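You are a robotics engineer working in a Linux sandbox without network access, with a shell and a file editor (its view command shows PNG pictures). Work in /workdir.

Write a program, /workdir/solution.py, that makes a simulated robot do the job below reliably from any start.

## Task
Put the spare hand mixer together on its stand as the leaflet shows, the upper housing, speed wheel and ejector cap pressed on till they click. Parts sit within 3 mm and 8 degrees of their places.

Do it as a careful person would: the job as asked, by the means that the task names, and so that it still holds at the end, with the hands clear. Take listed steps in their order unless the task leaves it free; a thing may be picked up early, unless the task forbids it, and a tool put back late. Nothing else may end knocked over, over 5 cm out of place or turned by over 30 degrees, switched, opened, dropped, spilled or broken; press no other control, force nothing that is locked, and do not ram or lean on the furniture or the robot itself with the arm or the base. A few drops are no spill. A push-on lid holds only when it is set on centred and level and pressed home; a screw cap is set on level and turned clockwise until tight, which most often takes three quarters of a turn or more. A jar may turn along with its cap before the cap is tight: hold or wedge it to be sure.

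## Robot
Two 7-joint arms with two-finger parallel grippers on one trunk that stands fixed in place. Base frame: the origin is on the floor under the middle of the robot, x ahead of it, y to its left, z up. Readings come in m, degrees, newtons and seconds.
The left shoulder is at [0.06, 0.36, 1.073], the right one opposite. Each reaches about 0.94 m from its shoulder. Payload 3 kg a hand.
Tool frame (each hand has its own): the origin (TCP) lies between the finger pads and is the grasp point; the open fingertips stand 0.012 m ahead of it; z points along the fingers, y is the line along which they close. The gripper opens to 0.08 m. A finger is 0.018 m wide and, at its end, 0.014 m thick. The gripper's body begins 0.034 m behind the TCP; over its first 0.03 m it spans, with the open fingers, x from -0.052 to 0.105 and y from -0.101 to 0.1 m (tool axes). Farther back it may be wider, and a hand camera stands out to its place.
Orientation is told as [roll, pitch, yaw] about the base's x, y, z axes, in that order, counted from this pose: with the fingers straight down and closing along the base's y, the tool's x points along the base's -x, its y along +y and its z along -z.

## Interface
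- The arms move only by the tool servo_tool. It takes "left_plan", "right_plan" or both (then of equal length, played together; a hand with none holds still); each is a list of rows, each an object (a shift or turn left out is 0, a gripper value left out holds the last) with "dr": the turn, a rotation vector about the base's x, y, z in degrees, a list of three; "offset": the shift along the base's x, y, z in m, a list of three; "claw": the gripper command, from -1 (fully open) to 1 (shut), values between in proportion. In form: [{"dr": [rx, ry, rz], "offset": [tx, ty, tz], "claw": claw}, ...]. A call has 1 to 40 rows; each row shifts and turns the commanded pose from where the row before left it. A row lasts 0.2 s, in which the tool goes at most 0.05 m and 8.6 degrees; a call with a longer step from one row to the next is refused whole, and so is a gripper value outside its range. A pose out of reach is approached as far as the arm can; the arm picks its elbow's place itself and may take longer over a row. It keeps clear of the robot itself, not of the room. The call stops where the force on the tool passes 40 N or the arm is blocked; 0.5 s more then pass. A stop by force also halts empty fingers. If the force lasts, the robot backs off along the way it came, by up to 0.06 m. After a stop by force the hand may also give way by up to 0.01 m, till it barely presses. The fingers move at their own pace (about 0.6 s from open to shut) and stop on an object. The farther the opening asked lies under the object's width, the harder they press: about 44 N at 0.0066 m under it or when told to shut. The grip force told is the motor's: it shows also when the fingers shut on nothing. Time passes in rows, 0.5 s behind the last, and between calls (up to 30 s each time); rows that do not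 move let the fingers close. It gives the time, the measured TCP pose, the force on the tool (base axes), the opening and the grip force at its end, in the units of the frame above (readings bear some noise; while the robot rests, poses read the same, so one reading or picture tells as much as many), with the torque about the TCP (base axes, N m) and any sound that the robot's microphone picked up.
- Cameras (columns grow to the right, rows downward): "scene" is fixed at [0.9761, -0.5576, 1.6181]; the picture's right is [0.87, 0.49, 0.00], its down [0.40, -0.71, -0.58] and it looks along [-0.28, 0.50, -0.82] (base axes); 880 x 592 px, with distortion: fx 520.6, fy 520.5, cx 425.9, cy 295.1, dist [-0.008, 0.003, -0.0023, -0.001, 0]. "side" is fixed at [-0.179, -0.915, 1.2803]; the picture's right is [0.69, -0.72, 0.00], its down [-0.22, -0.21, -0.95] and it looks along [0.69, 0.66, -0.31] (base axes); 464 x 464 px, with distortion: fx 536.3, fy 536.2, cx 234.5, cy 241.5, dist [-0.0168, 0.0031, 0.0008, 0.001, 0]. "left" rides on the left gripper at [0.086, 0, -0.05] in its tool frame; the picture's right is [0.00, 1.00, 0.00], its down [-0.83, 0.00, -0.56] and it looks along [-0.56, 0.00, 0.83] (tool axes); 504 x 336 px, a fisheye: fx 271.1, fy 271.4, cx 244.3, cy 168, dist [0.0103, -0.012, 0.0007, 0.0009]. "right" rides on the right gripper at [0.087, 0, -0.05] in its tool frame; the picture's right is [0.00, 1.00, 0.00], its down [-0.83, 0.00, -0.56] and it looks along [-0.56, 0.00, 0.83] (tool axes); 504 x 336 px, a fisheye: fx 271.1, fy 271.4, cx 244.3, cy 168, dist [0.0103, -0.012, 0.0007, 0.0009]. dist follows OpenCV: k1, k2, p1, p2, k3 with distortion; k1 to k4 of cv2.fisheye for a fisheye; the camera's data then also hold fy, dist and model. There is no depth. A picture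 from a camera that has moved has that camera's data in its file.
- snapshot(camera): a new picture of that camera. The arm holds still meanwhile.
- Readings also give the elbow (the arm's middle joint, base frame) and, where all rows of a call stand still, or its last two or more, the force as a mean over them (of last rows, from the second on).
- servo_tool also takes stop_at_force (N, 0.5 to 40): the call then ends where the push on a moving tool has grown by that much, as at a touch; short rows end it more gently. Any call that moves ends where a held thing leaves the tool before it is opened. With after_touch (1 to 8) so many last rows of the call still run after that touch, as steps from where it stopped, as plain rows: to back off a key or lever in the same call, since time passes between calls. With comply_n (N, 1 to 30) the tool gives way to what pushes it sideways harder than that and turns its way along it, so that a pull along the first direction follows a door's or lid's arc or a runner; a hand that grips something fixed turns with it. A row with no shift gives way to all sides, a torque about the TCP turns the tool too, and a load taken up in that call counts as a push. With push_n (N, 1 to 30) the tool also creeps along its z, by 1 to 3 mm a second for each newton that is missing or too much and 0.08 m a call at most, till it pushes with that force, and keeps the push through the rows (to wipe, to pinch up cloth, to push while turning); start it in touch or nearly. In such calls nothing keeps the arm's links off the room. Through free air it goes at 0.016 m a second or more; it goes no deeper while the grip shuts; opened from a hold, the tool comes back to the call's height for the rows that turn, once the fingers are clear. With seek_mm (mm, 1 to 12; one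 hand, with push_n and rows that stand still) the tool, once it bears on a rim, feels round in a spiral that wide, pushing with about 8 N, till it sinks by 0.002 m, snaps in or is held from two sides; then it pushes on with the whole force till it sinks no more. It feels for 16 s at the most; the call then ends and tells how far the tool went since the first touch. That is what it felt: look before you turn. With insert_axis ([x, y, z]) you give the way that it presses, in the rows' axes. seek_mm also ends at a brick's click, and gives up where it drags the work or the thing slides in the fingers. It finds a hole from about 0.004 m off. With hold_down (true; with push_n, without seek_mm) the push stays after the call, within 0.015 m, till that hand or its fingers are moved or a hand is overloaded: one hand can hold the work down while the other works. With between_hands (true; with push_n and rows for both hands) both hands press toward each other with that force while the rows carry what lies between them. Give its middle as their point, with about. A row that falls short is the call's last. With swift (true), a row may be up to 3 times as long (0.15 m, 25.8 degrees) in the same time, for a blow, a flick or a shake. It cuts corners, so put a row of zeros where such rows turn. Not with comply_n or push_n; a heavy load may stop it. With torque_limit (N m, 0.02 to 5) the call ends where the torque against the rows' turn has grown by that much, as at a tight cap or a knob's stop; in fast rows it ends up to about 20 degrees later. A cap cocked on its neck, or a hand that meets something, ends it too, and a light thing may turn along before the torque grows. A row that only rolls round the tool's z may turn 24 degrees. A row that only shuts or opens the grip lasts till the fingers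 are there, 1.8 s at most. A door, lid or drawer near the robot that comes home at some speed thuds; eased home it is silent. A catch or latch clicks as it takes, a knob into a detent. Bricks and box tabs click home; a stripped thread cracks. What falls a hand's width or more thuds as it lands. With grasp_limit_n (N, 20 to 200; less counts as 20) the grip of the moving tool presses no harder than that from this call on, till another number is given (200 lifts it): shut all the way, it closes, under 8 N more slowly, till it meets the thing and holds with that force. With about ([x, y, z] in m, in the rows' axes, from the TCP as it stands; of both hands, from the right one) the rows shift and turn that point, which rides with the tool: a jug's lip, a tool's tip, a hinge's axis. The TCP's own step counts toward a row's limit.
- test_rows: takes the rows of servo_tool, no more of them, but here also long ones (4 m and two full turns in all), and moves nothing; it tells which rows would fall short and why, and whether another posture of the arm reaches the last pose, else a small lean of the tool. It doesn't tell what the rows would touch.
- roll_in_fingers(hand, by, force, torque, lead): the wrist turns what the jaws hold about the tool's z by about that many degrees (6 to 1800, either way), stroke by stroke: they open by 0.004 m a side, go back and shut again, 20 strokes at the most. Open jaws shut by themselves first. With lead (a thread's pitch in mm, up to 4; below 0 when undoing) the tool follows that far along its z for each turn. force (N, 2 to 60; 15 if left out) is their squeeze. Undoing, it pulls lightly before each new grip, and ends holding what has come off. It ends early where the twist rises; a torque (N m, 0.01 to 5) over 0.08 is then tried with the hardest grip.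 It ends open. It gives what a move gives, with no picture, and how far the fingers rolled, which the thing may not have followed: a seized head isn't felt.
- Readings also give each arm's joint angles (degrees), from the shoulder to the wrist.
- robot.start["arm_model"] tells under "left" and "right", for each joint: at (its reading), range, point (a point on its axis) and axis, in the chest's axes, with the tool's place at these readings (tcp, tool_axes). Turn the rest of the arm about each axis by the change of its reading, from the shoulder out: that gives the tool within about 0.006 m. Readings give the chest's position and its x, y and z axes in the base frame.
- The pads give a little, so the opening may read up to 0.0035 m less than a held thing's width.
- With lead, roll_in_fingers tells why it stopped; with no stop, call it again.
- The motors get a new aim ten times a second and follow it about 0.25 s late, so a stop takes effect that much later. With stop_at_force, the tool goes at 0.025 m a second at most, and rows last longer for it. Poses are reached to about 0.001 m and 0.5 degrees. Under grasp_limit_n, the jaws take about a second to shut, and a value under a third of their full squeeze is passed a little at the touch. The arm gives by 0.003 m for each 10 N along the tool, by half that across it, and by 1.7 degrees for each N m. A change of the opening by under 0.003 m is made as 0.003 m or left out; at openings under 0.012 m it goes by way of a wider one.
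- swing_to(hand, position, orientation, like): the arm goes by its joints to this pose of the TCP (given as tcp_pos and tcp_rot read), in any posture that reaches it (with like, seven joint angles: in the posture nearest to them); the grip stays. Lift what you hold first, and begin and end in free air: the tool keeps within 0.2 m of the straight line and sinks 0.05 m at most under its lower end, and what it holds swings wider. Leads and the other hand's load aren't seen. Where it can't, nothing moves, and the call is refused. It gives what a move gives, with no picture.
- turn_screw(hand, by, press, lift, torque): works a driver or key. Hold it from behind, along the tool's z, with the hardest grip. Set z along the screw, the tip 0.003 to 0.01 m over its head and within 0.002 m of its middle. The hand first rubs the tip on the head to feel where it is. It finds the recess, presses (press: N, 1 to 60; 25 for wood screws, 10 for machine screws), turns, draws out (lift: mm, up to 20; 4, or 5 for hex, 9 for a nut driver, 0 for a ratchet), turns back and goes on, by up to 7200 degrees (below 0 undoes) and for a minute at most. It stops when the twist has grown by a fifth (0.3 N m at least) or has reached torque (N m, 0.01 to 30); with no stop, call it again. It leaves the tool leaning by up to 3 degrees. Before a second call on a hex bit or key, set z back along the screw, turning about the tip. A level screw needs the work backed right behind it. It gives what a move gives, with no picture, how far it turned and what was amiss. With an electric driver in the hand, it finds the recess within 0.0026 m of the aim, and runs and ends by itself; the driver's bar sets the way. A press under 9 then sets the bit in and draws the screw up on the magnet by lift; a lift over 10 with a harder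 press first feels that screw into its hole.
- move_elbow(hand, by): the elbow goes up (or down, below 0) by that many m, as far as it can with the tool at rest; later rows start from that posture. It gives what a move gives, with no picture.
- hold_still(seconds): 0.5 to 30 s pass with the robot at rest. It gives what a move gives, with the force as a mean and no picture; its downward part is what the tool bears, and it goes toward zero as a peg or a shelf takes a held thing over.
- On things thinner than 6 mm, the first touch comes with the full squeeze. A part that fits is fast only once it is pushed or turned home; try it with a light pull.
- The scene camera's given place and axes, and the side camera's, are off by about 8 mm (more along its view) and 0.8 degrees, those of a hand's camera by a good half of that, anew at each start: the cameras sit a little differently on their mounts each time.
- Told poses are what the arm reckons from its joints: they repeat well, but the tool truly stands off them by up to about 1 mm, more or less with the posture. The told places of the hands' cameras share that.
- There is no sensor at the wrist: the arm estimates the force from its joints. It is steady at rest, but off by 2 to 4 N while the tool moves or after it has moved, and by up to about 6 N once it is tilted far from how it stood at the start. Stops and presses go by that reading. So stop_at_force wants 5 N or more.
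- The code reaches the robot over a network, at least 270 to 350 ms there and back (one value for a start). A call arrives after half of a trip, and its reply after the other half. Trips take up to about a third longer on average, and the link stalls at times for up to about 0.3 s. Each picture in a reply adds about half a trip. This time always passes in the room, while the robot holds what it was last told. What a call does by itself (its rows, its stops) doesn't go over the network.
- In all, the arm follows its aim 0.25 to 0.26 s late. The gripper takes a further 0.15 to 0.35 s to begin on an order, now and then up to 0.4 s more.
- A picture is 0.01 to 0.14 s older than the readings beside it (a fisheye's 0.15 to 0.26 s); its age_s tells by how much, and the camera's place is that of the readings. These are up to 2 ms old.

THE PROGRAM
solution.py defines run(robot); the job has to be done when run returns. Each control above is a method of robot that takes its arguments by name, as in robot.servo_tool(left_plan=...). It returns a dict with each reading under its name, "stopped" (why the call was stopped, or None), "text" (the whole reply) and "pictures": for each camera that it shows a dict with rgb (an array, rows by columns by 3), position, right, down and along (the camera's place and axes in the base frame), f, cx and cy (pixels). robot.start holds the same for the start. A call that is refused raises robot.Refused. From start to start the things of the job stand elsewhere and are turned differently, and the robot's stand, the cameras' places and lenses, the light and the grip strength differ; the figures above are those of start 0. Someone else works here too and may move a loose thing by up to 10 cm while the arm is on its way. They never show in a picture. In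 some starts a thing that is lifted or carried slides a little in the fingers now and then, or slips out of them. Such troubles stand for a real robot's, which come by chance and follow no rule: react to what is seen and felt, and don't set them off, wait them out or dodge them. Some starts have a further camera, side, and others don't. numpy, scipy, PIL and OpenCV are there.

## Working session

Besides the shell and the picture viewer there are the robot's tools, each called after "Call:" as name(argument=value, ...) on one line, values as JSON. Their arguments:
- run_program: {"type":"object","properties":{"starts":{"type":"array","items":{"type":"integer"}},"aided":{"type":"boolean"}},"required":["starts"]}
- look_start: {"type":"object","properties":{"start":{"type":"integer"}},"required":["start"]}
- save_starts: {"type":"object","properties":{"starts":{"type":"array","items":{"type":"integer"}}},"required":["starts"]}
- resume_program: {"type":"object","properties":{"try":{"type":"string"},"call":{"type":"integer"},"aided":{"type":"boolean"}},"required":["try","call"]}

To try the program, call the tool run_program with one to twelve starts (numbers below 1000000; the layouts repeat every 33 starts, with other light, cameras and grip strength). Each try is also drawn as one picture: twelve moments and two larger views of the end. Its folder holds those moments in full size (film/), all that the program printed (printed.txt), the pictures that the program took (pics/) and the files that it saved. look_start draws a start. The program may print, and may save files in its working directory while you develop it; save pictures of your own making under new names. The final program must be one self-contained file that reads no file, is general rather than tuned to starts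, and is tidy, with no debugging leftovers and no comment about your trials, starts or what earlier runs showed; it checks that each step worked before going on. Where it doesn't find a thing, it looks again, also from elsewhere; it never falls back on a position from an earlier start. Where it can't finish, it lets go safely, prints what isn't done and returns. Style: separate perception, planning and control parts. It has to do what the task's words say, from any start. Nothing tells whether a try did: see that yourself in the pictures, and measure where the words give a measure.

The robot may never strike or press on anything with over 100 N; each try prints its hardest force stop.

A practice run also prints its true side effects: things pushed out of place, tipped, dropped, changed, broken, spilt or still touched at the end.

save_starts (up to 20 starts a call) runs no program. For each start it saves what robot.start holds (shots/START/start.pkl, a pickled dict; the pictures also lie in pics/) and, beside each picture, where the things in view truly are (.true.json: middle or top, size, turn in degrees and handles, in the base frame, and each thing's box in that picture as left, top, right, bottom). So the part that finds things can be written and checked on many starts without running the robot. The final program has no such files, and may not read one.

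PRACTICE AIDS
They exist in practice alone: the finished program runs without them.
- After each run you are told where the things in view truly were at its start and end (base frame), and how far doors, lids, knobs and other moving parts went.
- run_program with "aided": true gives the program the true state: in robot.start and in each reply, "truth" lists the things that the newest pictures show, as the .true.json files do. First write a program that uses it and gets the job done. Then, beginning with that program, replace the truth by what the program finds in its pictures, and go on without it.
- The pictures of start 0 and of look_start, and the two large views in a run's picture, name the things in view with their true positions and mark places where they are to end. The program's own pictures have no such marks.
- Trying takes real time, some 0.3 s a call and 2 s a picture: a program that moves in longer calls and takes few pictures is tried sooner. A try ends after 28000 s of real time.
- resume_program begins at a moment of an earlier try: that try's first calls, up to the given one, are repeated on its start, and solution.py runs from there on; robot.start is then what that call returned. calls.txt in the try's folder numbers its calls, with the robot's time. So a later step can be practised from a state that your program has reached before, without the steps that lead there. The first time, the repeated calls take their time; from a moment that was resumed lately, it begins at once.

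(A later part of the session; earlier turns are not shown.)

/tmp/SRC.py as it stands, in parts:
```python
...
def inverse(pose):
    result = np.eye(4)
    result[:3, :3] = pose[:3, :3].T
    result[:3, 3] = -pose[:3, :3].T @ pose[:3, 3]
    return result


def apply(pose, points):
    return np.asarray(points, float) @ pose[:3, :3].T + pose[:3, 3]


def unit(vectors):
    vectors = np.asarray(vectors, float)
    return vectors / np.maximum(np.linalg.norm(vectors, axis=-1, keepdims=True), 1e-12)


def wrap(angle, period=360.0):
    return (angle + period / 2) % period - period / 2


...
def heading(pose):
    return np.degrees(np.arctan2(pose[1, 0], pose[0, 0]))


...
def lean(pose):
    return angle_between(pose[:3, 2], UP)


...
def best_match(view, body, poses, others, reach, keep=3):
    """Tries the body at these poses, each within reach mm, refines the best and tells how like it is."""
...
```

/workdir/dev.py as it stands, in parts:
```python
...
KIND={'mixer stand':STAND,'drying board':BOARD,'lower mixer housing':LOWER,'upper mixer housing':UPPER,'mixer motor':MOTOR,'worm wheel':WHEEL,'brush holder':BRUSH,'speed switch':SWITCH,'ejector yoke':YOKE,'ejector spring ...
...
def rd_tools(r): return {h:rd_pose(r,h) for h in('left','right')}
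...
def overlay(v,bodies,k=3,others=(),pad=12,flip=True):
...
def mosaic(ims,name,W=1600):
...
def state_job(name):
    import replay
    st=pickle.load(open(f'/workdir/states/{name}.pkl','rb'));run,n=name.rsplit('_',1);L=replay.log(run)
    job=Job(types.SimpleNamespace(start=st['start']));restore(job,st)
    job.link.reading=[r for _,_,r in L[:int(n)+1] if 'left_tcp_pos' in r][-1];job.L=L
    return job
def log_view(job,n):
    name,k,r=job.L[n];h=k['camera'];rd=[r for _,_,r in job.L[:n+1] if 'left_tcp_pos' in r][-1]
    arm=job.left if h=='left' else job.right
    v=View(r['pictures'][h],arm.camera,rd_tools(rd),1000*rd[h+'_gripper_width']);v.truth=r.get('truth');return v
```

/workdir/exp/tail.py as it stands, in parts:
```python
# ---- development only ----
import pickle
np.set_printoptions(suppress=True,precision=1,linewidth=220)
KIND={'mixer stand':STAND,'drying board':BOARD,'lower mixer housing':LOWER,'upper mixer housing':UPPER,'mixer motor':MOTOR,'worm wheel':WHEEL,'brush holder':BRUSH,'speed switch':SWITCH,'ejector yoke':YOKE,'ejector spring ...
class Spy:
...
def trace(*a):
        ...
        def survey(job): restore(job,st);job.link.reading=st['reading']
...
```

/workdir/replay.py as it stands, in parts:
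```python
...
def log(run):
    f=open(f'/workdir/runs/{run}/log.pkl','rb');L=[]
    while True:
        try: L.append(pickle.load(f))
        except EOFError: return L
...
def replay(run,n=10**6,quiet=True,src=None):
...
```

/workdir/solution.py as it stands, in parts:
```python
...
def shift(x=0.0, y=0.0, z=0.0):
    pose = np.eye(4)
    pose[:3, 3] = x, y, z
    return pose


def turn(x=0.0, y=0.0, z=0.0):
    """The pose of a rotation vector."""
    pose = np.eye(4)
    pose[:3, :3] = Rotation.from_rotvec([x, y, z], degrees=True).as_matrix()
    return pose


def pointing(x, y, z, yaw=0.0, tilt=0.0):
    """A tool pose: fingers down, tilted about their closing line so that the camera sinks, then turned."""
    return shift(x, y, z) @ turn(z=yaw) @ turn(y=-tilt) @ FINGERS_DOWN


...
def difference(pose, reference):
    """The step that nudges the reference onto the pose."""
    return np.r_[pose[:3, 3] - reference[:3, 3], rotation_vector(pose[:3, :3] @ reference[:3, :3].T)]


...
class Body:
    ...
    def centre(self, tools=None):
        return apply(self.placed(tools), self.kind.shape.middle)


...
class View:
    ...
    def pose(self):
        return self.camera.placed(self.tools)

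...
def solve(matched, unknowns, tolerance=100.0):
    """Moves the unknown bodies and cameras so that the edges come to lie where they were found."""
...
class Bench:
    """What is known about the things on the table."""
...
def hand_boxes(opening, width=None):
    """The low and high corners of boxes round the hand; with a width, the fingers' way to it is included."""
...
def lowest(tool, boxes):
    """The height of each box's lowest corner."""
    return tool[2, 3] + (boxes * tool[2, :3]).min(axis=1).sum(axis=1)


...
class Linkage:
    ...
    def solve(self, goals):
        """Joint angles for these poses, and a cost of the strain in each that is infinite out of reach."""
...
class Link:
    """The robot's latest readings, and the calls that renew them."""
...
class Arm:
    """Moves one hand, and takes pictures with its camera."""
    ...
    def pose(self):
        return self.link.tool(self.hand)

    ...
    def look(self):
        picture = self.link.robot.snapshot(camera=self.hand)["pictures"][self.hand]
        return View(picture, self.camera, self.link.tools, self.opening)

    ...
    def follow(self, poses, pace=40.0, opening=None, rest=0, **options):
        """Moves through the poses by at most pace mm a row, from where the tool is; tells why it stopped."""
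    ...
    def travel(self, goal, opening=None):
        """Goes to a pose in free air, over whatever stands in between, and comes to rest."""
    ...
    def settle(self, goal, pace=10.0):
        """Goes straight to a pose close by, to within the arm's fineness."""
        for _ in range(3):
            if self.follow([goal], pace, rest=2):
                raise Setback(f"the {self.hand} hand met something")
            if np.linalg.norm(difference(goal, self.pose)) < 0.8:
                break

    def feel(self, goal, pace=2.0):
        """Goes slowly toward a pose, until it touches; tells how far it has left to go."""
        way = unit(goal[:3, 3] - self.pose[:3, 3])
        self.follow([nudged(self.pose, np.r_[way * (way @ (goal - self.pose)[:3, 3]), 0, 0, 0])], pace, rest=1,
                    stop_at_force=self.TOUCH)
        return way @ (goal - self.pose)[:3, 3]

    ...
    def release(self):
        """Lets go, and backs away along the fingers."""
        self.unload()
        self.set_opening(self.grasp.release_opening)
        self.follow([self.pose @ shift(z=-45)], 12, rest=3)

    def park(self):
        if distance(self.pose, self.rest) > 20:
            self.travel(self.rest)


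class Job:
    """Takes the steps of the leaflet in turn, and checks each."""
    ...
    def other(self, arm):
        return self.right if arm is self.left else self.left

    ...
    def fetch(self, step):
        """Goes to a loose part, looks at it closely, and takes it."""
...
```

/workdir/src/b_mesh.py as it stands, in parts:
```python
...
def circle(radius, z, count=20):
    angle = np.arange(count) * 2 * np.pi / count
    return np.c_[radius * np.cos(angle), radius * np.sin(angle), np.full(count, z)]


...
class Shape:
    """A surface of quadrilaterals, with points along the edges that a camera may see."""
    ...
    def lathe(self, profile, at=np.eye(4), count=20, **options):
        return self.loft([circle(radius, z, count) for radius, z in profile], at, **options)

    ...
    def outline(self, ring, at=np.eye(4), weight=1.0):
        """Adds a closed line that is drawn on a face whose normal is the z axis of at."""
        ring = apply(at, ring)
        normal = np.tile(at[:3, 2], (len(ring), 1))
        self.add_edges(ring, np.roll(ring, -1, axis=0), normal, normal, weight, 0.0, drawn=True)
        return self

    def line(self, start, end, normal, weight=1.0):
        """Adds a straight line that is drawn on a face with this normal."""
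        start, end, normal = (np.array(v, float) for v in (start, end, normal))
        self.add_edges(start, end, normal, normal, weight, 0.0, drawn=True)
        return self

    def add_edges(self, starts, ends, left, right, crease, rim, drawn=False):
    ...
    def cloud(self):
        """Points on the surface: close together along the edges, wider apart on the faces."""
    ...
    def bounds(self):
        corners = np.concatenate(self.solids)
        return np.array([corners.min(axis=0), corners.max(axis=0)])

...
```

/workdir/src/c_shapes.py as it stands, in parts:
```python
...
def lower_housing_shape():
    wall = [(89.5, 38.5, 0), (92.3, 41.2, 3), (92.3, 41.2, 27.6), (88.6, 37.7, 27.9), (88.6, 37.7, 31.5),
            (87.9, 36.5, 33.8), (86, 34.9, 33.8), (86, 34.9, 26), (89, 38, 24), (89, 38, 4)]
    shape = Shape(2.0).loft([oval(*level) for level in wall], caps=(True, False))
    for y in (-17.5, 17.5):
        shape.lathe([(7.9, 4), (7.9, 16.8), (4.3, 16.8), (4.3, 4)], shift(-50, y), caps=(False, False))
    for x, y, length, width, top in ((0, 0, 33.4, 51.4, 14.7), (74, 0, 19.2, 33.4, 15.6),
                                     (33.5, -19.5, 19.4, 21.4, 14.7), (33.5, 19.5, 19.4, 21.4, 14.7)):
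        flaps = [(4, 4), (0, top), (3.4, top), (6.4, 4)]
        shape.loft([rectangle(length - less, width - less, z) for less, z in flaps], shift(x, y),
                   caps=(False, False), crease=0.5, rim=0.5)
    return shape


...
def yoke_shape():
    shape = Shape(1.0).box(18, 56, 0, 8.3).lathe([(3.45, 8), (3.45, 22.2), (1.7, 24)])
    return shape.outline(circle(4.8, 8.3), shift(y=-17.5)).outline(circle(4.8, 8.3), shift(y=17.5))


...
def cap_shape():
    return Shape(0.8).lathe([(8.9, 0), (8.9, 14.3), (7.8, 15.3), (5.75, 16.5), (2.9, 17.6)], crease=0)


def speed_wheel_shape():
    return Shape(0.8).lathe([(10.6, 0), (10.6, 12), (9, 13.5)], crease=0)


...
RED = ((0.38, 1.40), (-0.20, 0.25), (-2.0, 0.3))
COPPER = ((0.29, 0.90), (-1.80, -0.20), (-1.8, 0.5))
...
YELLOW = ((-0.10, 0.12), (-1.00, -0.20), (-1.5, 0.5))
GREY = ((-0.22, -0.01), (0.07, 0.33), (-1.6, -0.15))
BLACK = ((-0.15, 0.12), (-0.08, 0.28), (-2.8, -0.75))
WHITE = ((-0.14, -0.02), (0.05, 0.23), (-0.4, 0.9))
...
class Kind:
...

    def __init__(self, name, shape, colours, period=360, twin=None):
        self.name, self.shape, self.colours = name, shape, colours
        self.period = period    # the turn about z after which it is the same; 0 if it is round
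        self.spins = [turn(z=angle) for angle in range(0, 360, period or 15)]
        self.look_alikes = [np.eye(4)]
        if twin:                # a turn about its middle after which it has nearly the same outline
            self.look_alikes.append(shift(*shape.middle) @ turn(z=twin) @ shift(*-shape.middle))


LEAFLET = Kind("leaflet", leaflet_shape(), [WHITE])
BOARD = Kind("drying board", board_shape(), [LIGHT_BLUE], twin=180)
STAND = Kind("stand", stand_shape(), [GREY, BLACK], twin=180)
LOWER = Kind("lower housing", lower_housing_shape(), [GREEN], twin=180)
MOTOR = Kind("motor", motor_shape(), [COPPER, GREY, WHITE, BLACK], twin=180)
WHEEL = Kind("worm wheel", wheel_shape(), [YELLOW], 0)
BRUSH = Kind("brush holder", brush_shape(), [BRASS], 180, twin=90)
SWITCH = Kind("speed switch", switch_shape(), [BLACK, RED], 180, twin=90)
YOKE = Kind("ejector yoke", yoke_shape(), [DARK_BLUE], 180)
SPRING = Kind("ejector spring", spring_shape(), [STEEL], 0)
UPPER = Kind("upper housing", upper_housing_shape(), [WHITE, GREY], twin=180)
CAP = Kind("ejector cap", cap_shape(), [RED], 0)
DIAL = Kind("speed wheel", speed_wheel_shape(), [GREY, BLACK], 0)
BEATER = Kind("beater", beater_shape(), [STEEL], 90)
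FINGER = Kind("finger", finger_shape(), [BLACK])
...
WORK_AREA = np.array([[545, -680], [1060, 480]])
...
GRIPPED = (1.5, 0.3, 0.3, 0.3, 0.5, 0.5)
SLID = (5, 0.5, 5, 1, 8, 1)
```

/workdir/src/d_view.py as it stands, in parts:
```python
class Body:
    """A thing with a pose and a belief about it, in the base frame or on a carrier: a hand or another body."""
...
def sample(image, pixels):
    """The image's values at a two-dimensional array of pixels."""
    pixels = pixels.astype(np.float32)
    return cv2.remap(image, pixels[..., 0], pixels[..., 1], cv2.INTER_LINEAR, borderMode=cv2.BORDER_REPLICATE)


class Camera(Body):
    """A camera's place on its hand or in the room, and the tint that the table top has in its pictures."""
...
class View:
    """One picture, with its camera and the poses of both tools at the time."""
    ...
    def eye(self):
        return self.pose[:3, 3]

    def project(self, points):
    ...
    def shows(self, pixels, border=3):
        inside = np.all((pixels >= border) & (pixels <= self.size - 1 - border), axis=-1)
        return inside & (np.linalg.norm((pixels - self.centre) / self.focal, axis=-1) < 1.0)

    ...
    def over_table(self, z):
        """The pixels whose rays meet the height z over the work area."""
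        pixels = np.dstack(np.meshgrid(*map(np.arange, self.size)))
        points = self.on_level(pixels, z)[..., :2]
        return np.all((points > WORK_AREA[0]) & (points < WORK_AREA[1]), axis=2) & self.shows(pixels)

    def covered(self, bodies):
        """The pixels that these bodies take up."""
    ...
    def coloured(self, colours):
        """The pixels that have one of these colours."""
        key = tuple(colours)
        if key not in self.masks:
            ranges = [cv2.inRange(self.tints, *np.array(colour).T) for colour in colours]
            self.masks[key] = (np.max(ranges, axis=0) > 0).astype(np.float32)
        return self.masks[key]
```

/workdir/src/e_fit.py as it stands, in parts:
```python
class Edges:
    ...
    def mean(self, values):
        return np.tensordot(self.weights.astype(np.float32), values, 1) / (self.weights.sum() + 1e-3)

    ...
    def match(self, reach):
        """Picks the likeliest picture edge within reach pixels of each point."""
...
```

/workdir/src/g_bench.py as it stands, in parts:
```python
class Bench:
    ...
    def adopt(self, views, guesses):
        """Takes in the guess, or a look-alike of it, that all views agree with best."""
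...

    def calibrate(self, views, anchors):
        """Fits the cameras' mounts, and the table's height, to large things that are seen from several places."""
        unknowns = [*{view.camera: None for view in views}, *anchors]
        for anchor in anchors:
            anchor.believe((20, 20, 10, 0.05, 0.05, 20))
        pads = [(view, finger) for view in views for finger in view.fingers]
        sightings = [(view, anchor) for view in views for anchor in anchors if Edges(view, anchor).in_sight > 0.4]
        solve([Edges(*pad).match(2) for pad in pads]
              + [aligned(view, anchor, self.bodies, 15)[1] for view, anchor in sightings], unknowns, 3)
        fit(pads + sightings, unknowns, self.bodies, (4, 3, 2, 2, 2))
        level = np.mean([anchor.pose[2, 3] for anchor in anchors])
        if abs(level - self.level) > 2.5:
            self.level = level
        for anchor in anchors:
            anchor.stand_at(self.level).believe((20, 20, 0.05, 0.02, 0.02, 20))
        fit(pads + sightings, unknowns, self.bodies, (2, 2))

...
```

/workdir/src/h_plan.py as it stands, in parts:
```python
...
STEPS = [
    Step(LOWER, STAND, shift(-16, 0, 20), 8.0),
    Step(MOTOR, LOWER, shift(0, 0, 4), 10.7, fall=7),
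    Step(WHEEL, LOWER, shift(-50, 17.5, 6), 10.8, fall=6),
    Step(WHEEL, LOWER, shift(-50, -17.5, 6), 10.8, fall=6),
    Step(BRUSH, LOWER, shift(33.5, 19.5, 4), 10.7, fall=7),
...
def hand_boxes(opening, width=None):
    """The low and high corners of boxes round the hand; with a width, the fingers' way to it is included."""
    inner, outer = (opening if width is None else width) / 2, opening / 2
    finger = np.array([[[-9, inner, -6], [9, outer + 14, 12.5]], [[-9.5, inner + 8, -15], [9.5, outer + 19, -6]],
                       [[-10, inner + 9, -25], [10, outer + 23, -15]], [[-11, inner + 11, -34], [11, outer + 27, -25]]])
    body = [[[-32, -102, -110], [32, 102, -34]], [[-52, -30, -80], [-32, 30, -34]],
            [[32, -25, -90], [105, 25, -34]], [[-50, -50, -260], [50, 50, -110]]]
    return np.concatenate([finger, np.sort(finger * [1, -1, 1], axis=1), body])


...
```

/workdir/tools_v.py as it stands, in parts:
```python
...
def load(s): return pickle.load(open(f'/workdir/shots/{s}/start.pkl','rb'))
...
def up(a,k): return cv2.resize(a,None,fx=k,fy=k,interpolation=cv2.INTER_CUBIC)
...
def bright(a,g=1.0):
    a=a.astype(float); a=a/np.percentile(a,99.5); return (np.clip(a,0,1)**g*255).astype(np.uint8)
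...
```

Call:
run_program(starts=[0], aided=true)

```text
start 0: the program ran to its end; ended at 130 s after 62 calls; force stops 0; side effects: none; picture: runs/017_start0/film.png
truly, at the start (base frame, m): lower mixer housing middle [0.639, 0.16, 0.757], turned -89.0 degrees; worm wheel middle [0.776, 0.181, 0.77], turned -87.0 degrees; brush holder middle [0.661, -0.184, 0.758], turned -125.0 degrees; spare beater middle [0.851, 0.23, 0.819], turned -87.0 degrees; worm wheel middle [0.779, 0.121, 0.77], turned -87.0 degrees; brush holder middle [0.739, -0.263, 0.758], turned -94.0 degrees; spare beater middle [0.855, 0.15, 0.819], turned -87.0 degrees; mixer motor middle [0.665, -0.028, 0.758], turned -92.0 degrees; speed switch middle [0.629, -0.428, 0.759], turned -73.0 degrees; ejector yoke middle [0.61, -0.127, 0.752], turned -67.0 degrees; ejector spring middle [0.773, 0.236, 0.756], turned -87.0 degrees; upper mixer housing middle [0.816, -0.416, 0.791], turned -78.0 degrees; speed wheel middle [0.657, -0.27, 0.747], turned -65.0 degrees; ejector cap middle [0.676, -0.406, 0.749], turned -120.0 degrees; drying board middle [0.817, 0.158, 0.756], turned -87.0 degrees; mixer stand middle [0.764, -0.106, 0.763], turned -90.0 degrees
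truly, at the end (base frame, m): lower mixer housing middle [0.639, 0.16, 0.757], turned -89.0 degrees; worm wheel middle [0.776, 0.181, 0.77], turned -87.0 degrees; brush holder middle [0.661, -0.184, 0.758], turned -125.0 degrees; spare beater middle [0.851, 0.23, 0.819], turned -87.0 degrees; worm wheel middle [0.779, 0.121, 0.77], turned -87.0 degrees; brush holder middle [0.739, -0.263, 0.758], turned -94.0 degrees; spare beater middle [0.855, 0.15, 0.819], turned -87.0 degrees; mixer motor middle [0.665, -0.028, 0.758], turned -92.0 degrees; speed switch middle [0.629, -0.428, 0.759], turned -73.0 degrees; ejector yoke middle [0.61, -0.127, 0.752], turned -67.0 degrees; ejector spring middle [0.773, 0.236, 0.756], turned -87.0 degrees; upper mixer housing middle [0.816, -0.416, 0.791], turned -78.0 degrees; speed wheel middle [0.657, -0.27, 0.747], turned -65.0 degrees; ejector cap middle [0.676, -0.406, 0.749], turned -120.0 degrees; drying board middle [0.817, 0.158, 0.756], turned -87.0 degrees; utensil crock middle [1.119, -0.595, 0.82], turned -20.0 degrees
0 0 0 model 12.5 touch 12.7 [ 0.1 -0.1  0.3] [-0.17, 0.1, 0.06] [0.0, -0.1, -0.8]
0 15 0 model 14.4 touch 14.5 [-0.1  0.2 -0. ] [-0.06, 0.0, 0.05] [0.2, -0.2, -0.4]
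0 25 0 model 15.1 touch 15.2 [-0.1 -0.  -0. ] [-0.23, -0.19, 0.0] [-1.6, -0.2, -1.6]
0 32 0 model 26.8 touch 15.5 [-0.2  0.1 -0. ] [-0.09, -0.15, -0.02] [-1.8, -0.5, -1.1]
0 40 0 model 41.4 touch 23.5 [0.3 0.2 0.3] [-0.05, 0.01, -0.01] [-1.6, -0.8, 0.4]
unreachable 0 50
unreachable 0 65
-90 -20 0 model 14.8 touch 14.9 [ 0.2 -0.  -0.2] [-0.18, 0.04, 0.09] [-0.2, -0.1, 1.2]
-90 -35 0 model 15.4 touch 15.5 [ 0.1 -0.2  0.4] [-0.18, 0.1, 0.01] [-0.5, 1.1, 0.9]
-90 -45 0 model 15.2 touch 15.2 [ 0.3  0.1 -0.1] [-0.3, 0.1, 0.01] [-1.3, 2.1, 1.8]
-90 -55 0 model 23.1 touch 17.2 [-0.2  0.1  0.1] [-0.33, 0.04, -0.04] [-2.5, 0.2, 2.1]
-90 -65 0 model 32.8 touch 28.6 [0.2 0.2 0.2] [-0.32, 0.14, -0.07] [-1.2, 0.6, 2.8]
-90 -75 0 model 41.4 touch 38.6 [-0.3  0.1  0.2] [-0.36, 0.16, -0.01] [-1.4, -0.1, 2.9]
-90 -88 0 model 50.8 touch 50.7 [ 0.1  0.1 -0.2] [-0.32, 0.25, -0.11] [-2.2, -0.5, 3.2]
-90 0 15 model 17.0 touch 17.7 [-0.4  0.2 -0.1] [-0.26, 0.1, 0.09] [0.0, 1.3, 1.6]
-90 0 25 model 19.4 touch 19.8 [-0.3  0.  -0.1] [-0.12, 0.12, 0.14] [1.6, 0.9, 1.9]
-90 0 35 model 30.7 touch 25.0 [ 0.1 -0.3 -0. ] [-0.14, 0.17, 0.13] [0.9, 0.4, 1.7]
```

```bash
cd /workdir && (cat src/*.py; cat <<'EOF'
def run(robot):
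    link,bench=Link(robot),Bench();arm=Arm(link,'left',bench)
    def probe(x,y,yaw,tilt,roll=0):
        T=pointing(x,y,740,yaw,tilt)@turn(x=roll);model=-(lowest(T,hand_boxes(10)).min()-740)
        if arm.planner.linkage.solve([shift(z=model)@T])[1][0]==np.inf: print('unreachable',yaw,tilt);return
        arm.travel(shift(z=model+25)@T,10);arm.settle(shift(z=model+2)@T)
        arm.follow([shift(z=-5)@T],2,rest=1,stop_at_force=5)
        print(yaw,tilt,roll,'model',round(model,1),'touch',round(arm.pose[2,3]-740,1),np.round(difference(arm.pose,T)[3:],1))
        arm.follow([shift(z=model+30)@T],15)
    for t in (36,45,55,65,78): probe(760+t*1.5,400,0,t)
EOF
) > solution.py; python - <<'EOF'
from dev import *
S=load(0);job=Job(types.SimpleNamespace(start=S));K=job.left.planner.linkage
print(K.limits.T)
print(K.solve([pointing(760+1.5*t,400,740+t,0,t) for t in (36,45,55,65,78)]))
EOF
```

```text
[[-164.  -99. -164.   36. -164.  -33. -209.]
 [ 164.   99.  164.  174.  164.  179.  119.]]
(array([[ -1.36,  55.18,   4.25,  92.55,  42.83,  -5.09, -43.91],
       [-16.48,  61.29,  26.01,  88.87,  44.77, -19.45, -61.65],
       [-31.74,  75.77,  50.44,  85.58,  31.26, -33.  , -74.85],
       [-37.97,  89.15,  63.53,  83.34,  12.55, -33.  , -78.44],
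       [-38.3 ,  99.  ,  70.47,  76.19, -13.66, -33.  , -71.13]]), array([0.91, 4.37,  inf,  inf,  inf]))
```

Call:
run_program(starts=[0], aided=true)

```text
start 0: the program ran to its end; ended at 29 s after 11 calls; force stops 0; side effects: none; picture: runs/018_start0/film.png
truly, at the start (base frame, m): lower mixer housing middle [0.639, 0.16, 0.757], turned -89.0 degrees; worm wheel middle [0.776, 0.181, 0.77], turned -87.0 degrees; brush holder middle [0.661, -0.184, 0.758], turned -125.0 degrees; spare beater middle [0.851, 0.23, 0.819], turned -87.0 degrees; worm wheel middle [0.779, 0.121, 0.77], turned -87.0 degrees; brush holder middle [0.739, -0.263, 0.758], turned -94.0 degrees; spare beater middle [0.855, 0.15, 0.819], turned -87.0 degrees; mixer motor middle [0.665, -0.028, 0.758], turned -92.0 degrees; speed switch middle [0.629, -0.428, 0.759], turned -73.0 degrees; ejector yoke middle [0.61, -0.127, 0.752], turned -67.0 degrees; ejector spring middle [0.773, 0.236, 0.756], turned -87.0 degrees; upper mixer housing middle [0.816, -0.416, 0.791], turned -78.0 degrees; speed wheel middle [0.657, -0.27, 0.747], turned -65.0 degrees; ejector cap middle [0.676, -0.406, 0.749], turned -120.0 degrees; drying board middle [0.817, 0.158, 0.756], turned -87.0 degrees; mixer stand middle [0.764, -0.106, 0.763], turned -90.0 degrees
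truly, at the end (base frame, m): lower mixer housing middle [0.639, 0.16, 0.757], turned -89.0 degrees; worm wheel middle [0.776, 0.181, 0.77], turned -87.0 degrees; brush holder middle [0.661, -0.184, 0.758], turned -125.0 degrees; spare beater middle [0.851, 0.23, 0.819], turned -87.0 degrees; worm wheel middle [0.779, 0.121, 0.77], turned -87.0 degrees; brush holder middle [0.739, -0.263, 0.758], turned -94.0 degrees; spare beater middle [0.855, 0.15, 0.819], turned -87.0 degrees; mixer motor middle [0.665, -0.028, 0.758], turned -92.0 degrees; speed switch middle [0.629, -0.428, 0.759], turned -73.0 degrees; ejector yoke middle [0.61, -0.127, 0.752], turned -67.0 degrees; ejector spring middle [0.773, 0.236, 0.756], turned -87.0 degrees; upper mixer housing middle [0.816, -0.416, 0.791], turned -78.0 degrees; speed wheel middle [0.657, -0.27, 0.747], turned -65.0 degrees; ejector cap middle [0.676, -0.406, 0.749], turned -120.0 degrees; drying board middle [0.817, 0.158, 0.756], turned -87.0 degrees; enamel mug middle [1.119, 0.395, 0.78], turned -78.0 degrees
0 36 0 model 34.2 touch 16.3 [-0.2 -0.  -0. ]
0 45 0 model 50.2 touch 32.7 [-0.1 -0.   0. ]
unreachable 0 55
unreachable 0 65
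unreachable 0 78
```

```bash
cd /workdir && python - <<'EOF'
p='src/h_plan.py';s=open(p).read()
s=s.replace("""    body = [[[-32, -102, -110], [32, 102, -34]], [[-52, -30, -80], [-32, 30, -34]],
            [[32, -25, -90], [105, 25, -34]], [[-50, -50, -260], [50, 50, -110]]]""",
"""    body = [[[-32, -102, -110], [32, 102, -34]], [[-53, -30, -90], [-32, 30, -44]], [[32, -25, -100], [96, 25, -48]],
            [[96, -25, -100], [106, 25, -56]], [[-50, -50, -260], [50, 50, -110]]]""")
open(p,'w').write(s)
p='exp/tail.py';s=open(p).read()
s=s.replace("import pickle\n","import pickle,builtins\nTRACE=open('trace.txt','w')\ndef print(*a,flush=True):\n    builtins.print(*a,file=TRACE,flush=True)\n    if str(a[0]).startswith(('Not fin','Done')): builtins.print(*a)\n",1)
open(p,'w').write(s)
EOF
./mk; cat >> solution.py <<'EOF'
def _run(robot):
    job=Job(robot);job.survey()
    for i in (4,6,7,10,11,8):
        step=STEPS[i];arm=job.fetch(step);part=arm.load;other=job.other(arm);back=arm.pose;s=1 if arm is job.right else -1
        arm.travel(pointing(660,20,930,-90*s,-80));c=part.centre(job.link.tools)
        for yaw,tilt in ((90,-50),(60,-35)):
            T=pointing(*c,yaw*s,tilt)@shift(0.4*120-86,0,50-.92*120)
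            other.travel(T,50);other.look();trace('shown',part)
        other.park();arm.travel(back);arm.feel(shift(z=-26)@back);arm.release()
EOF
```

```text
(no output)
```

Call:
run_program(starts=[0], aided=true)

```text
start 0: the program ran to its end; ended at 484 s after 128 calls; force stops 0; side effects: none; picture: runs/019_start0/film.png
truly, at the start (base frame, m): lower mixer housing middle [0.639, 0.16, 0.757], turned -89.0 degrees; worm wheel middle [0.776, 0.181, 0.77], turned -87.0 degrees; brush holder middle [0.661, -0.184, 0.758], turned -125.0 degrees; spare beater middle [0.851, 0.23, 0.819], turned -87.0 degrees; worm wheel middle [0.779, 0.121, 0.77], turned -87.0 degrees; brush holder middle [0.739, -0.263, 0.758], turned -94.0 degrees; spare beater middle [0.855, 0.15, 0.819], turned -87.0 degrees; mixer motor middle [0.665, -0.028, 0.758], turned -92.0 degrees; speed switch middle [0.629, -0.428, 0.759], turned -73.0 degrees; ejector yoke middle [0.61, -0.127, 0.752], turned -67.0 degrees; ejector spring middle [0.773, 0.236, 0.756], turned -87.0 degrees; upper mixer housing middle [0.816, -0.416, 0.791], turned -78.0 degrees; speed wheel middle [0.657, -0.27, 0.747], turned -65.0 degrees; ejector cap middle [0.676, -0.406, 0.749], turned -120.0 degrees; drying board middle [0.817, 0.158, 0.756], turned -87.0 degrees; mixer stand middle [0.764, -0.106, 0.763], turned -90.0 degrees
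truly, at the end (base frame, m): lower mixer housing middle [0.639, 0.16, 0.757], turned -89.0 degrees; worm wheel middle [0.776, 0.181, 0.77], turned -87.0 degrees; brush holder middle [0.659, -0.185, 0.758], turned -125.0 degrees; spare beater middle [0.851, 0.23, 0.819], turned -87.0 degrees; worm wheel middle [0.779, 0.121, 0.77], turned -87.0 degrees; brush holder middle [0.739, -0.263, 0.758], turned -94.0 degrees; spare beater middle [0.855, 0.15, 0.819], turned -87.0 degrees; mixer motor middle [0.665, -0.028, 0.758], turned -92.0 degrees; speed switch middle [0.628, -0.429, 0.759], turned -74.0 degrees; ejector yoke middle [0.61, -0.126, 0.752], turned -67.0 degrees; ejector spring middle [0.773, 0.235, 0.756], turned -87.0 degrees; upper mixer housing middle [0.816, -0.416, 0.791], turned -78.0 degrees; speed wheel middle [0.657, -0.269, 0.747], turned -65.0 degrees; ejector cap middle [0.676, -0.406, 0.749], turned -120.0 degrees; drying board middle [0.817, 0.158, 0.756], turned -87.0 degrees; mixer stand middle [0.764, -0.106, 0.763], turned -90.0 degrees
```

```bash
cd /workdir && ls runs/019_start0; grep -c . runs/019_start0/trace.txt; cat > t2.py <<'EOF'
from dev import *
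import replay,re
L=replay.log('019_start0');ims=[]
for l in open('runs/019_start0/trace.txt'):
    m=re.match(r'\[(\d+)\] shown',l)
    if m:
        n=int(m[1]);h=L[n][1]['camera'];p=L[n][2]['pictures'][h];rd=[r for _,_,r in L[:n+1] if 'left_tcp_pos' in r][-1];T=rd_tools(rd)
        v=View(p,Camera(p),T);o='left' if h=='right' else 'right';c=v.project(apply(T[o],[0,0,15])).astype(int)
        im=p['rgb'][max(0,c[1]-60):c[1]+60,max(0,c[0]-60):c[0]+60];ims.append(np.ascontiguousarray(up(bright(im.astype(np.float32),0.7),2)[::-1,::-1]))
mosaic(ims,'t2',1450)
EOF
python t2.py
```

```text
calls.txt
film
film.png
log.pkl
pics
printed.txt
solution.py
trace.txt
39
```

View /workdir/view/t2.png

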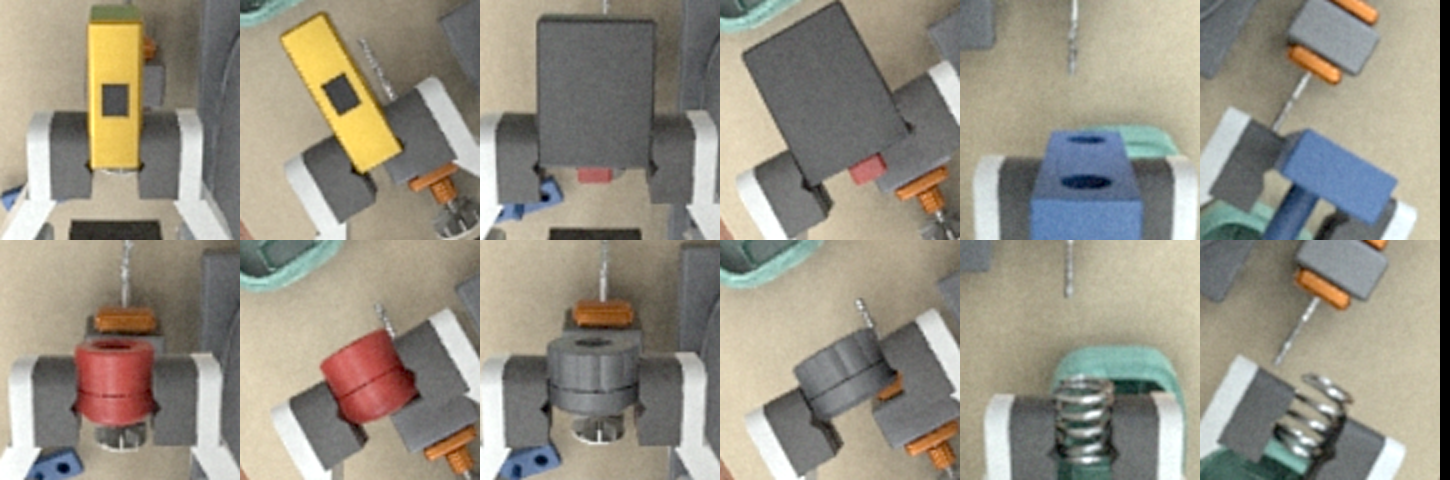

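```bash
cd /workdir && python - <<'EOF'
p='src/b_mesh.py';s=open(p).read()
s=s.replace('''    def line(self, start''','''    def seam(self, radius, z):
        """Adds a line that is drawn round a cylinder."""
        ring = circle(radius, z)
        after = np.roll(ring, -1, axis=0)
        normal = unit((ring + after) * [1, 1, 0])
        self.add_edges(ring, after, normal, normal, 1.0, 0.0, drawn=True)
        return self

    def line(self, start''');open(p,'w').write(s)
p='src/c_shapes.py';s=open(p).read()
s=s.replace('''    return Shape(0.8).lathe([(8.9, 0), (8.9, 14.3), (7.8, 15.3), (5.75, 16.5), (2.9, 17.6)], crease=0)''',
'''    shape = Shape(0.8).lathe([(8.9, 0), (8.9, 14.3), (7.8, 15.3), (5.75, 16.5), (2.9, 17.6)], crease=0)
    return shape.outline(circle(4.6, 0), turn(x=180), weight=3)''')
s=s.replace('''    return Shape(0.8).lathe([(10.6, 0), (10.6, 12), (9, 13.5)], crease=0)''',
'''    shape = Shape(0.8).lathe([(10.6, 0), (10.6, 12), (9, 13.5)], crease=0)
    return shape.outline(circle(4, 0), turn(x=180), weight=3)''')
s=s.replace('''    return shape.outline(circle(4.8, 8.3), shift(y=-17.5)).outline(circle(4.8, 8.3), shift(y=17.5))''',
'''    for y in (-17.5, 17.5):
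        shape.outline(circle(4.8, 0), shift(0, y, 8.3)).outline(circle(4.8, 0), shift(y=y) @ turn(x=180))
    return shape''')
open(p,'w').write(s)
EOF
cat > t2.py <<'EOF'
from dev import *
import replay,re
L=replay.log('019_start0');ims=[];ns=[int(m[1]) for l in open('runs/019_start0/trace.txt') if (m:=re.match(r'\[(\d+)\] shown',l))]
job=state_job('014_start0_217');job.L=L
for k,(kind,z,zs) in enumerate(((CAP,15,10),(DIAL,14.5,9))):
    kind.shape.seam(kind.shape.bounds[1,0],zs)
    vs=[log_view(job,n) for n in ns[6+2*k:8+2*k]]
    b=Body(kind,inverse(pointing(0,0,z)),'right',(2,2,2,1,1,1))
    for v in vs:
        v.fingers+=[Body(FINGER,turn(z=a)@shift(y=kind.shape.bounds[1,0]-.4),'right') for a in (0,180)]
        best_match(v,b,[b.pose],[],4);ims.append(overlay(v,[b],k=7,pad=6))
mosaic(ims,'t2',1500)
EOF
python t2.py
```

```text
(no output)
```

View /workdir/view/t2.png

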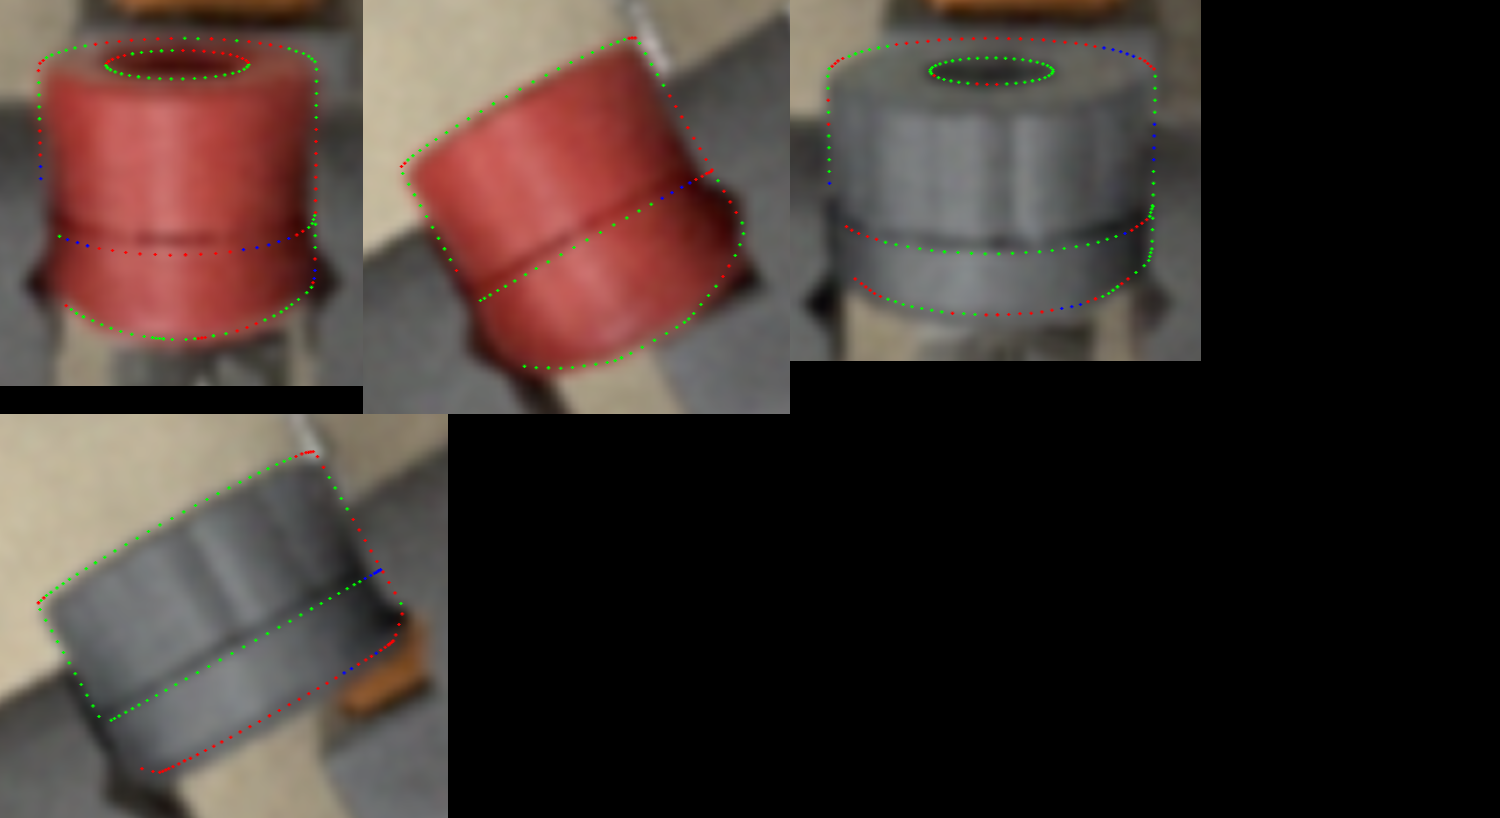

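```bash
cd /workdir && python - <<'EOF'
p='src/b_mesh.py';s=open(p).read()
a=s.index("    def seam(");b=s.index("    def line(self");s=s[:a]+s[b:];open(p,'w').write(s)
p='src/f_find.py';s=open(p).read()
s+='''

class ColourVolume:
    """A grid in a box of space that tells where all the views show one of some colours."""

    def __init__(self, views, colours, others, level, low, high, cell):
        self.low, self.cell = np.maximum(low, [*WORK_AREA[0], level - 2 * cell]), cell
        grid = np.stack(np.meshgrid(*map(np.arange, self.low, high, [cell] * 3), indexing="ij"), axis=-1)
        votes = voters = 0
        for view in views:
            mask = view.coloured(colours)
            rivals = [body for body in others if np.sum(view.covered([body]) * (mask - 0.25)) > 0]
            free = 1 - cv2.dilate(view.covered(rivals + view.fingers), np.ones((5, 5), np.uint8))
            free = (free * view.over_table(level)).astype(np.float32)
            pixels = view.project(grid.reshape(-1, grid.shape[2], 3))
            seen = sample(free, pixels) * view.shows(pixels)
            votes, voters = votes + seen * sample(mask, pixels), voters + seen
        self.values = (votes / np.maximum(voters, 1.7)).reshape(grid.shape[:3]) ** 2
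        self.values[grid[..., 2] < level - cell] = 0

    def blurred(self, width):
        return ndimage.gaussian_filter(self.values, width / self.cell, mode="constant")

    def spots(self, width):
        """The middles of the patches of about this width, the clearest first."""
        response = self.blurred(width) - self.blurred(2.5 * width)
        peaks = response == ndimage.maximum_filter(response, int(5 * width / self.cell) | 1)
        peaks &= response > max(0.004, 0.15 * response.max())
        return list(self.low + self.cell * np.argwhere(peaks)[np.argsort(-response[peaks])])

    def poses(self, shape, spot, chains=64):
        """Poses near the spot in which the shape lies best within the colour, the best first."""
        random, middle = np.random.default_rng(0), shape.cloud.mean(axis=0)
        points = random.permutation(shape.cloud)[:200] - middle
        turns, places = np.tile(np.eye(3), (chains, 1, 1)), np.tile(spot, (chains, 1))
        for width in np.geomspace(3, 0.03, 20):
            values = self.blurred(max(0.6 * self.cell, 0.15 * shape.radius * min(width, 0.6)))
            steps = random.normal(size=(chains, 80, 6)) * width * (np.arange(80) > 0)[:, None]
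            twists = Rotation.from_rotvec(steps[..., 3:].reshape(-1, 3)).as_matrix().reshape(chains, 80, 3, 3)
            turns, places = twists @ turns[:, None], places[:, None] + steps[..., :3] * shape.radius * 0.4 / (1 + width)
            cells = (points @ turns.transpose(0, 1, 3, 2) + places[:, :, None] - self.low) / self.cell
            scores = ndimage.map_coordinates(values, cells.reshape(-1, 3).T, order=1).reshape(chains, 80, -1).mean(axis=2)
            turns, places, scores = (v[np.arange(chains), scores.argmax(axis=1)] for v in (turns, places, scores))
        poses = np.tile(np.eye(4), (chains, 1, 1))
        poses[:, :3, :3], poses[:, :3, 3] = turns, places - turns @ middle
        self.dbg = np.sort(scores)[::-1]
        return [poses[i] for i in np.argsort(-scores) if scores[i] > 0.75 * scores.max()]
'''
open(p,'w').write(s)
p='src/g_bench.py';s=open(p).read()
s=s.replace('''    def calibrate(self''','''    def traces(self, views, kind, centre, reach):
        """The places within reach of the centre where a thing of this kind may be, the likeliest first."""
        low, high = (np.r_[centre[:2] + sign * reach, self.level + z] for sign, z in ((-1, 0), (1, 170)))
        volume = ColourVolume(views, kind.colours[:1], self.bodies, self.level, low, high, 3.0)
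        return volume.spots(np.clip(0.25 * kind.shape.radius, 4, 12))

    def retrieve(self, views, kind, spot, guesses=()):
        """Takes in a thing of this kind that lies near the spot in whatever way."""
        shape, guesses = kind.shape, list(guesses)
        reach = 1.6 * shape.radius + 8
        volume = ColourVolume(views, kind.colours, self.bodies, self.level, spot - reach, spot + reach, reach / 60 + 0.5)
        flip = shift(*shape.middle) @ turn(x=180) @ shift(*-shape.middle)
        for pose in volume.poses(shape, spot):
            if len(guesses) < 16 and not any(kind.alike(pose, other) for other in guesses):
                guesses += [pose, pose @ flip] if kind.flips else [pose]
        self.dbg2 = volume.dbg[[0, 5, 30]], len(guesses)
        return self.adopt(views, [Body(kind, pose, spread=TUMBLED) for pose in guesses])

    def calibrate(self''')
open(p,'w').write(s)
p='src/c_shapes.py';s=open(p).read()
s=s.replace('''    def __init__(self, name, shape, colours, period=360, twin=None):
        self.name, self.shape, self.colours = name, shape, colours
''','''    def __init__(self, name, shape, colours, period=360, twin=None, flips=False):
        self.name, self.shape, self.colours = name, shape, colours
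        self.flips = flips      # whether it has nearly the same outline upside down
''')
s=s.replace('''shift(*-shape.middle))

''','''shift(*-shape.middle))

    def offset(self, pose, reference):
        """How far apart two poses are, in mm and in degrees, where turns that change nothing do not count."""
        local = inverse(reference) @ pose
        twist = wrap(heading(local), self.period) if self.period else 0.0
        return np.linalg.norm(apply(local, self.shape.middle) - self.shape.middle), np.hypot(lean(local), twist)

    def alike(self, pose, reference):
        far, angle = self.offset(pose, reference)
        return far < 0.2 * self.shape.radius and angle < 300 / self.shape.radius

''',1)
s=s.replace("[COPPER, GREY, WHITE, BLACK], twin=180)","[COPPER, GREY, WHITE, BLACK], twin=180, flips=True)")
s=s.replace("[YELLOW], 0)","[YELLOW], 0, flips=True)").replace("[BLACK, RED], 180, twin=90)","[BLACK, RED], 180, twin=90, flips=True)")
s=s.replace("cap_shape(), [RED], 0)","cap_shape(), [RED], 0, flips=True)").replace("[GREY, BLACK], 0)","[GREY, BLACK], 0, flips=True)")
s=s.replace("SLID = (5, 0.5, 5, 1, 8, 1)\n","SLID = (5, 0.5, 5, 1, 8, 1)\nTUMBLED = (5, 5, 5, 15, 15, 15)\n")
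open(p,'w').write(s)
EOF
export OMP_NUM_THREADS=1 OPENBLAS_NUM_THREADS=1; (python replay.py 016_start3 119; python replay.py 016_start10 287) & python replay.py 016_start25 287; wait
cat > t4.py <<'EOF'
from dev import *
ims=[]
for name,ns,kind,c in (('016_start3_119',(120,122,124,126,128),BRUSH,(689,-261)),('016_start10_287',(288,290,292),BEATER,(810,143)),('016_start25_287',(288,290,292),BEATER,(700,57))):
    job=state_job(name);B=job.bench;V=[log_view(job,n) for n in ns];t=time.time()
    sp=B.traces(V,kind,np.array(c),150);print(np.array(sp[:4]),round(time.time()-t,1));t=time.time()
    b=B.retrieve(V,kind,sp[0]);print(B.dbg2,B.dbg[:6],round(time.time()-t,1),b and (b.centre(),lean(b.pose)),[(t['centre'],t['tilt']) for t in V[0].truth if KIND.get(t['name']) is kind])
    for v in V[-2:]: ims.append(overlay(v,[b],k=2 if kind is BEATER else 3,others=B.bodies,pad=14) if b else np.ascontiguousarray(v.smooth.astype(np.uint8)[::-1,::-1]))
mosaic(ims,'t2',1500)
EOF
python t4.py
```

```text
saved 5 [None, None]
saved 12 [None, None]
saved 13 [None, None]
[[ 659. -273.  749.]
 [ 680. -264.  749.]
 [ 632. -267.  812.]
 [ 755. -138.  818.]] 1.0
(array([0.65, 0.65, 0.64], dtype=float32), 6) [0.77, 0.77, 0.77, 0.77, 0.65, 0.64] 4.0 (array([ 668.46, -268.4 ,  749.02]), np.float64(92.05823808329234)) [([0.67, -0.268, 0.747], 90), ([0.784, -0.123, 0.782], 0)]
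[[690.  17. 884.]
 [687.  41. 758.]
 [786. 110. 752.]
 [702. 176. 899.]] 0.7
(array([0.55, 0.54, 0.51], dtype=float32), 16) [0.25, 0.23, 0.22, 0.21, 0.21, 0.2] 5.3 None [([0.792, -0.21, 0.831], 2), ([0.737, 0.083, 0.755], 87)]
[[760. 141. 758.]
 [610. -75. 887.]
 [829.  96. 752.]] 0.7
(array([0.46, 0.45, 0.4 ], dtype=float32), 16) [0.6, 0.55, 0.55, 0.52, 0.46, 0.42] 6.8 (array([762.18, 143.4 , 759.47]), np.float64(77.30271505591368)) [([0.763, 0.143, 0.759], 77), ([0.846, 0.199, 0.819], 2)]
```

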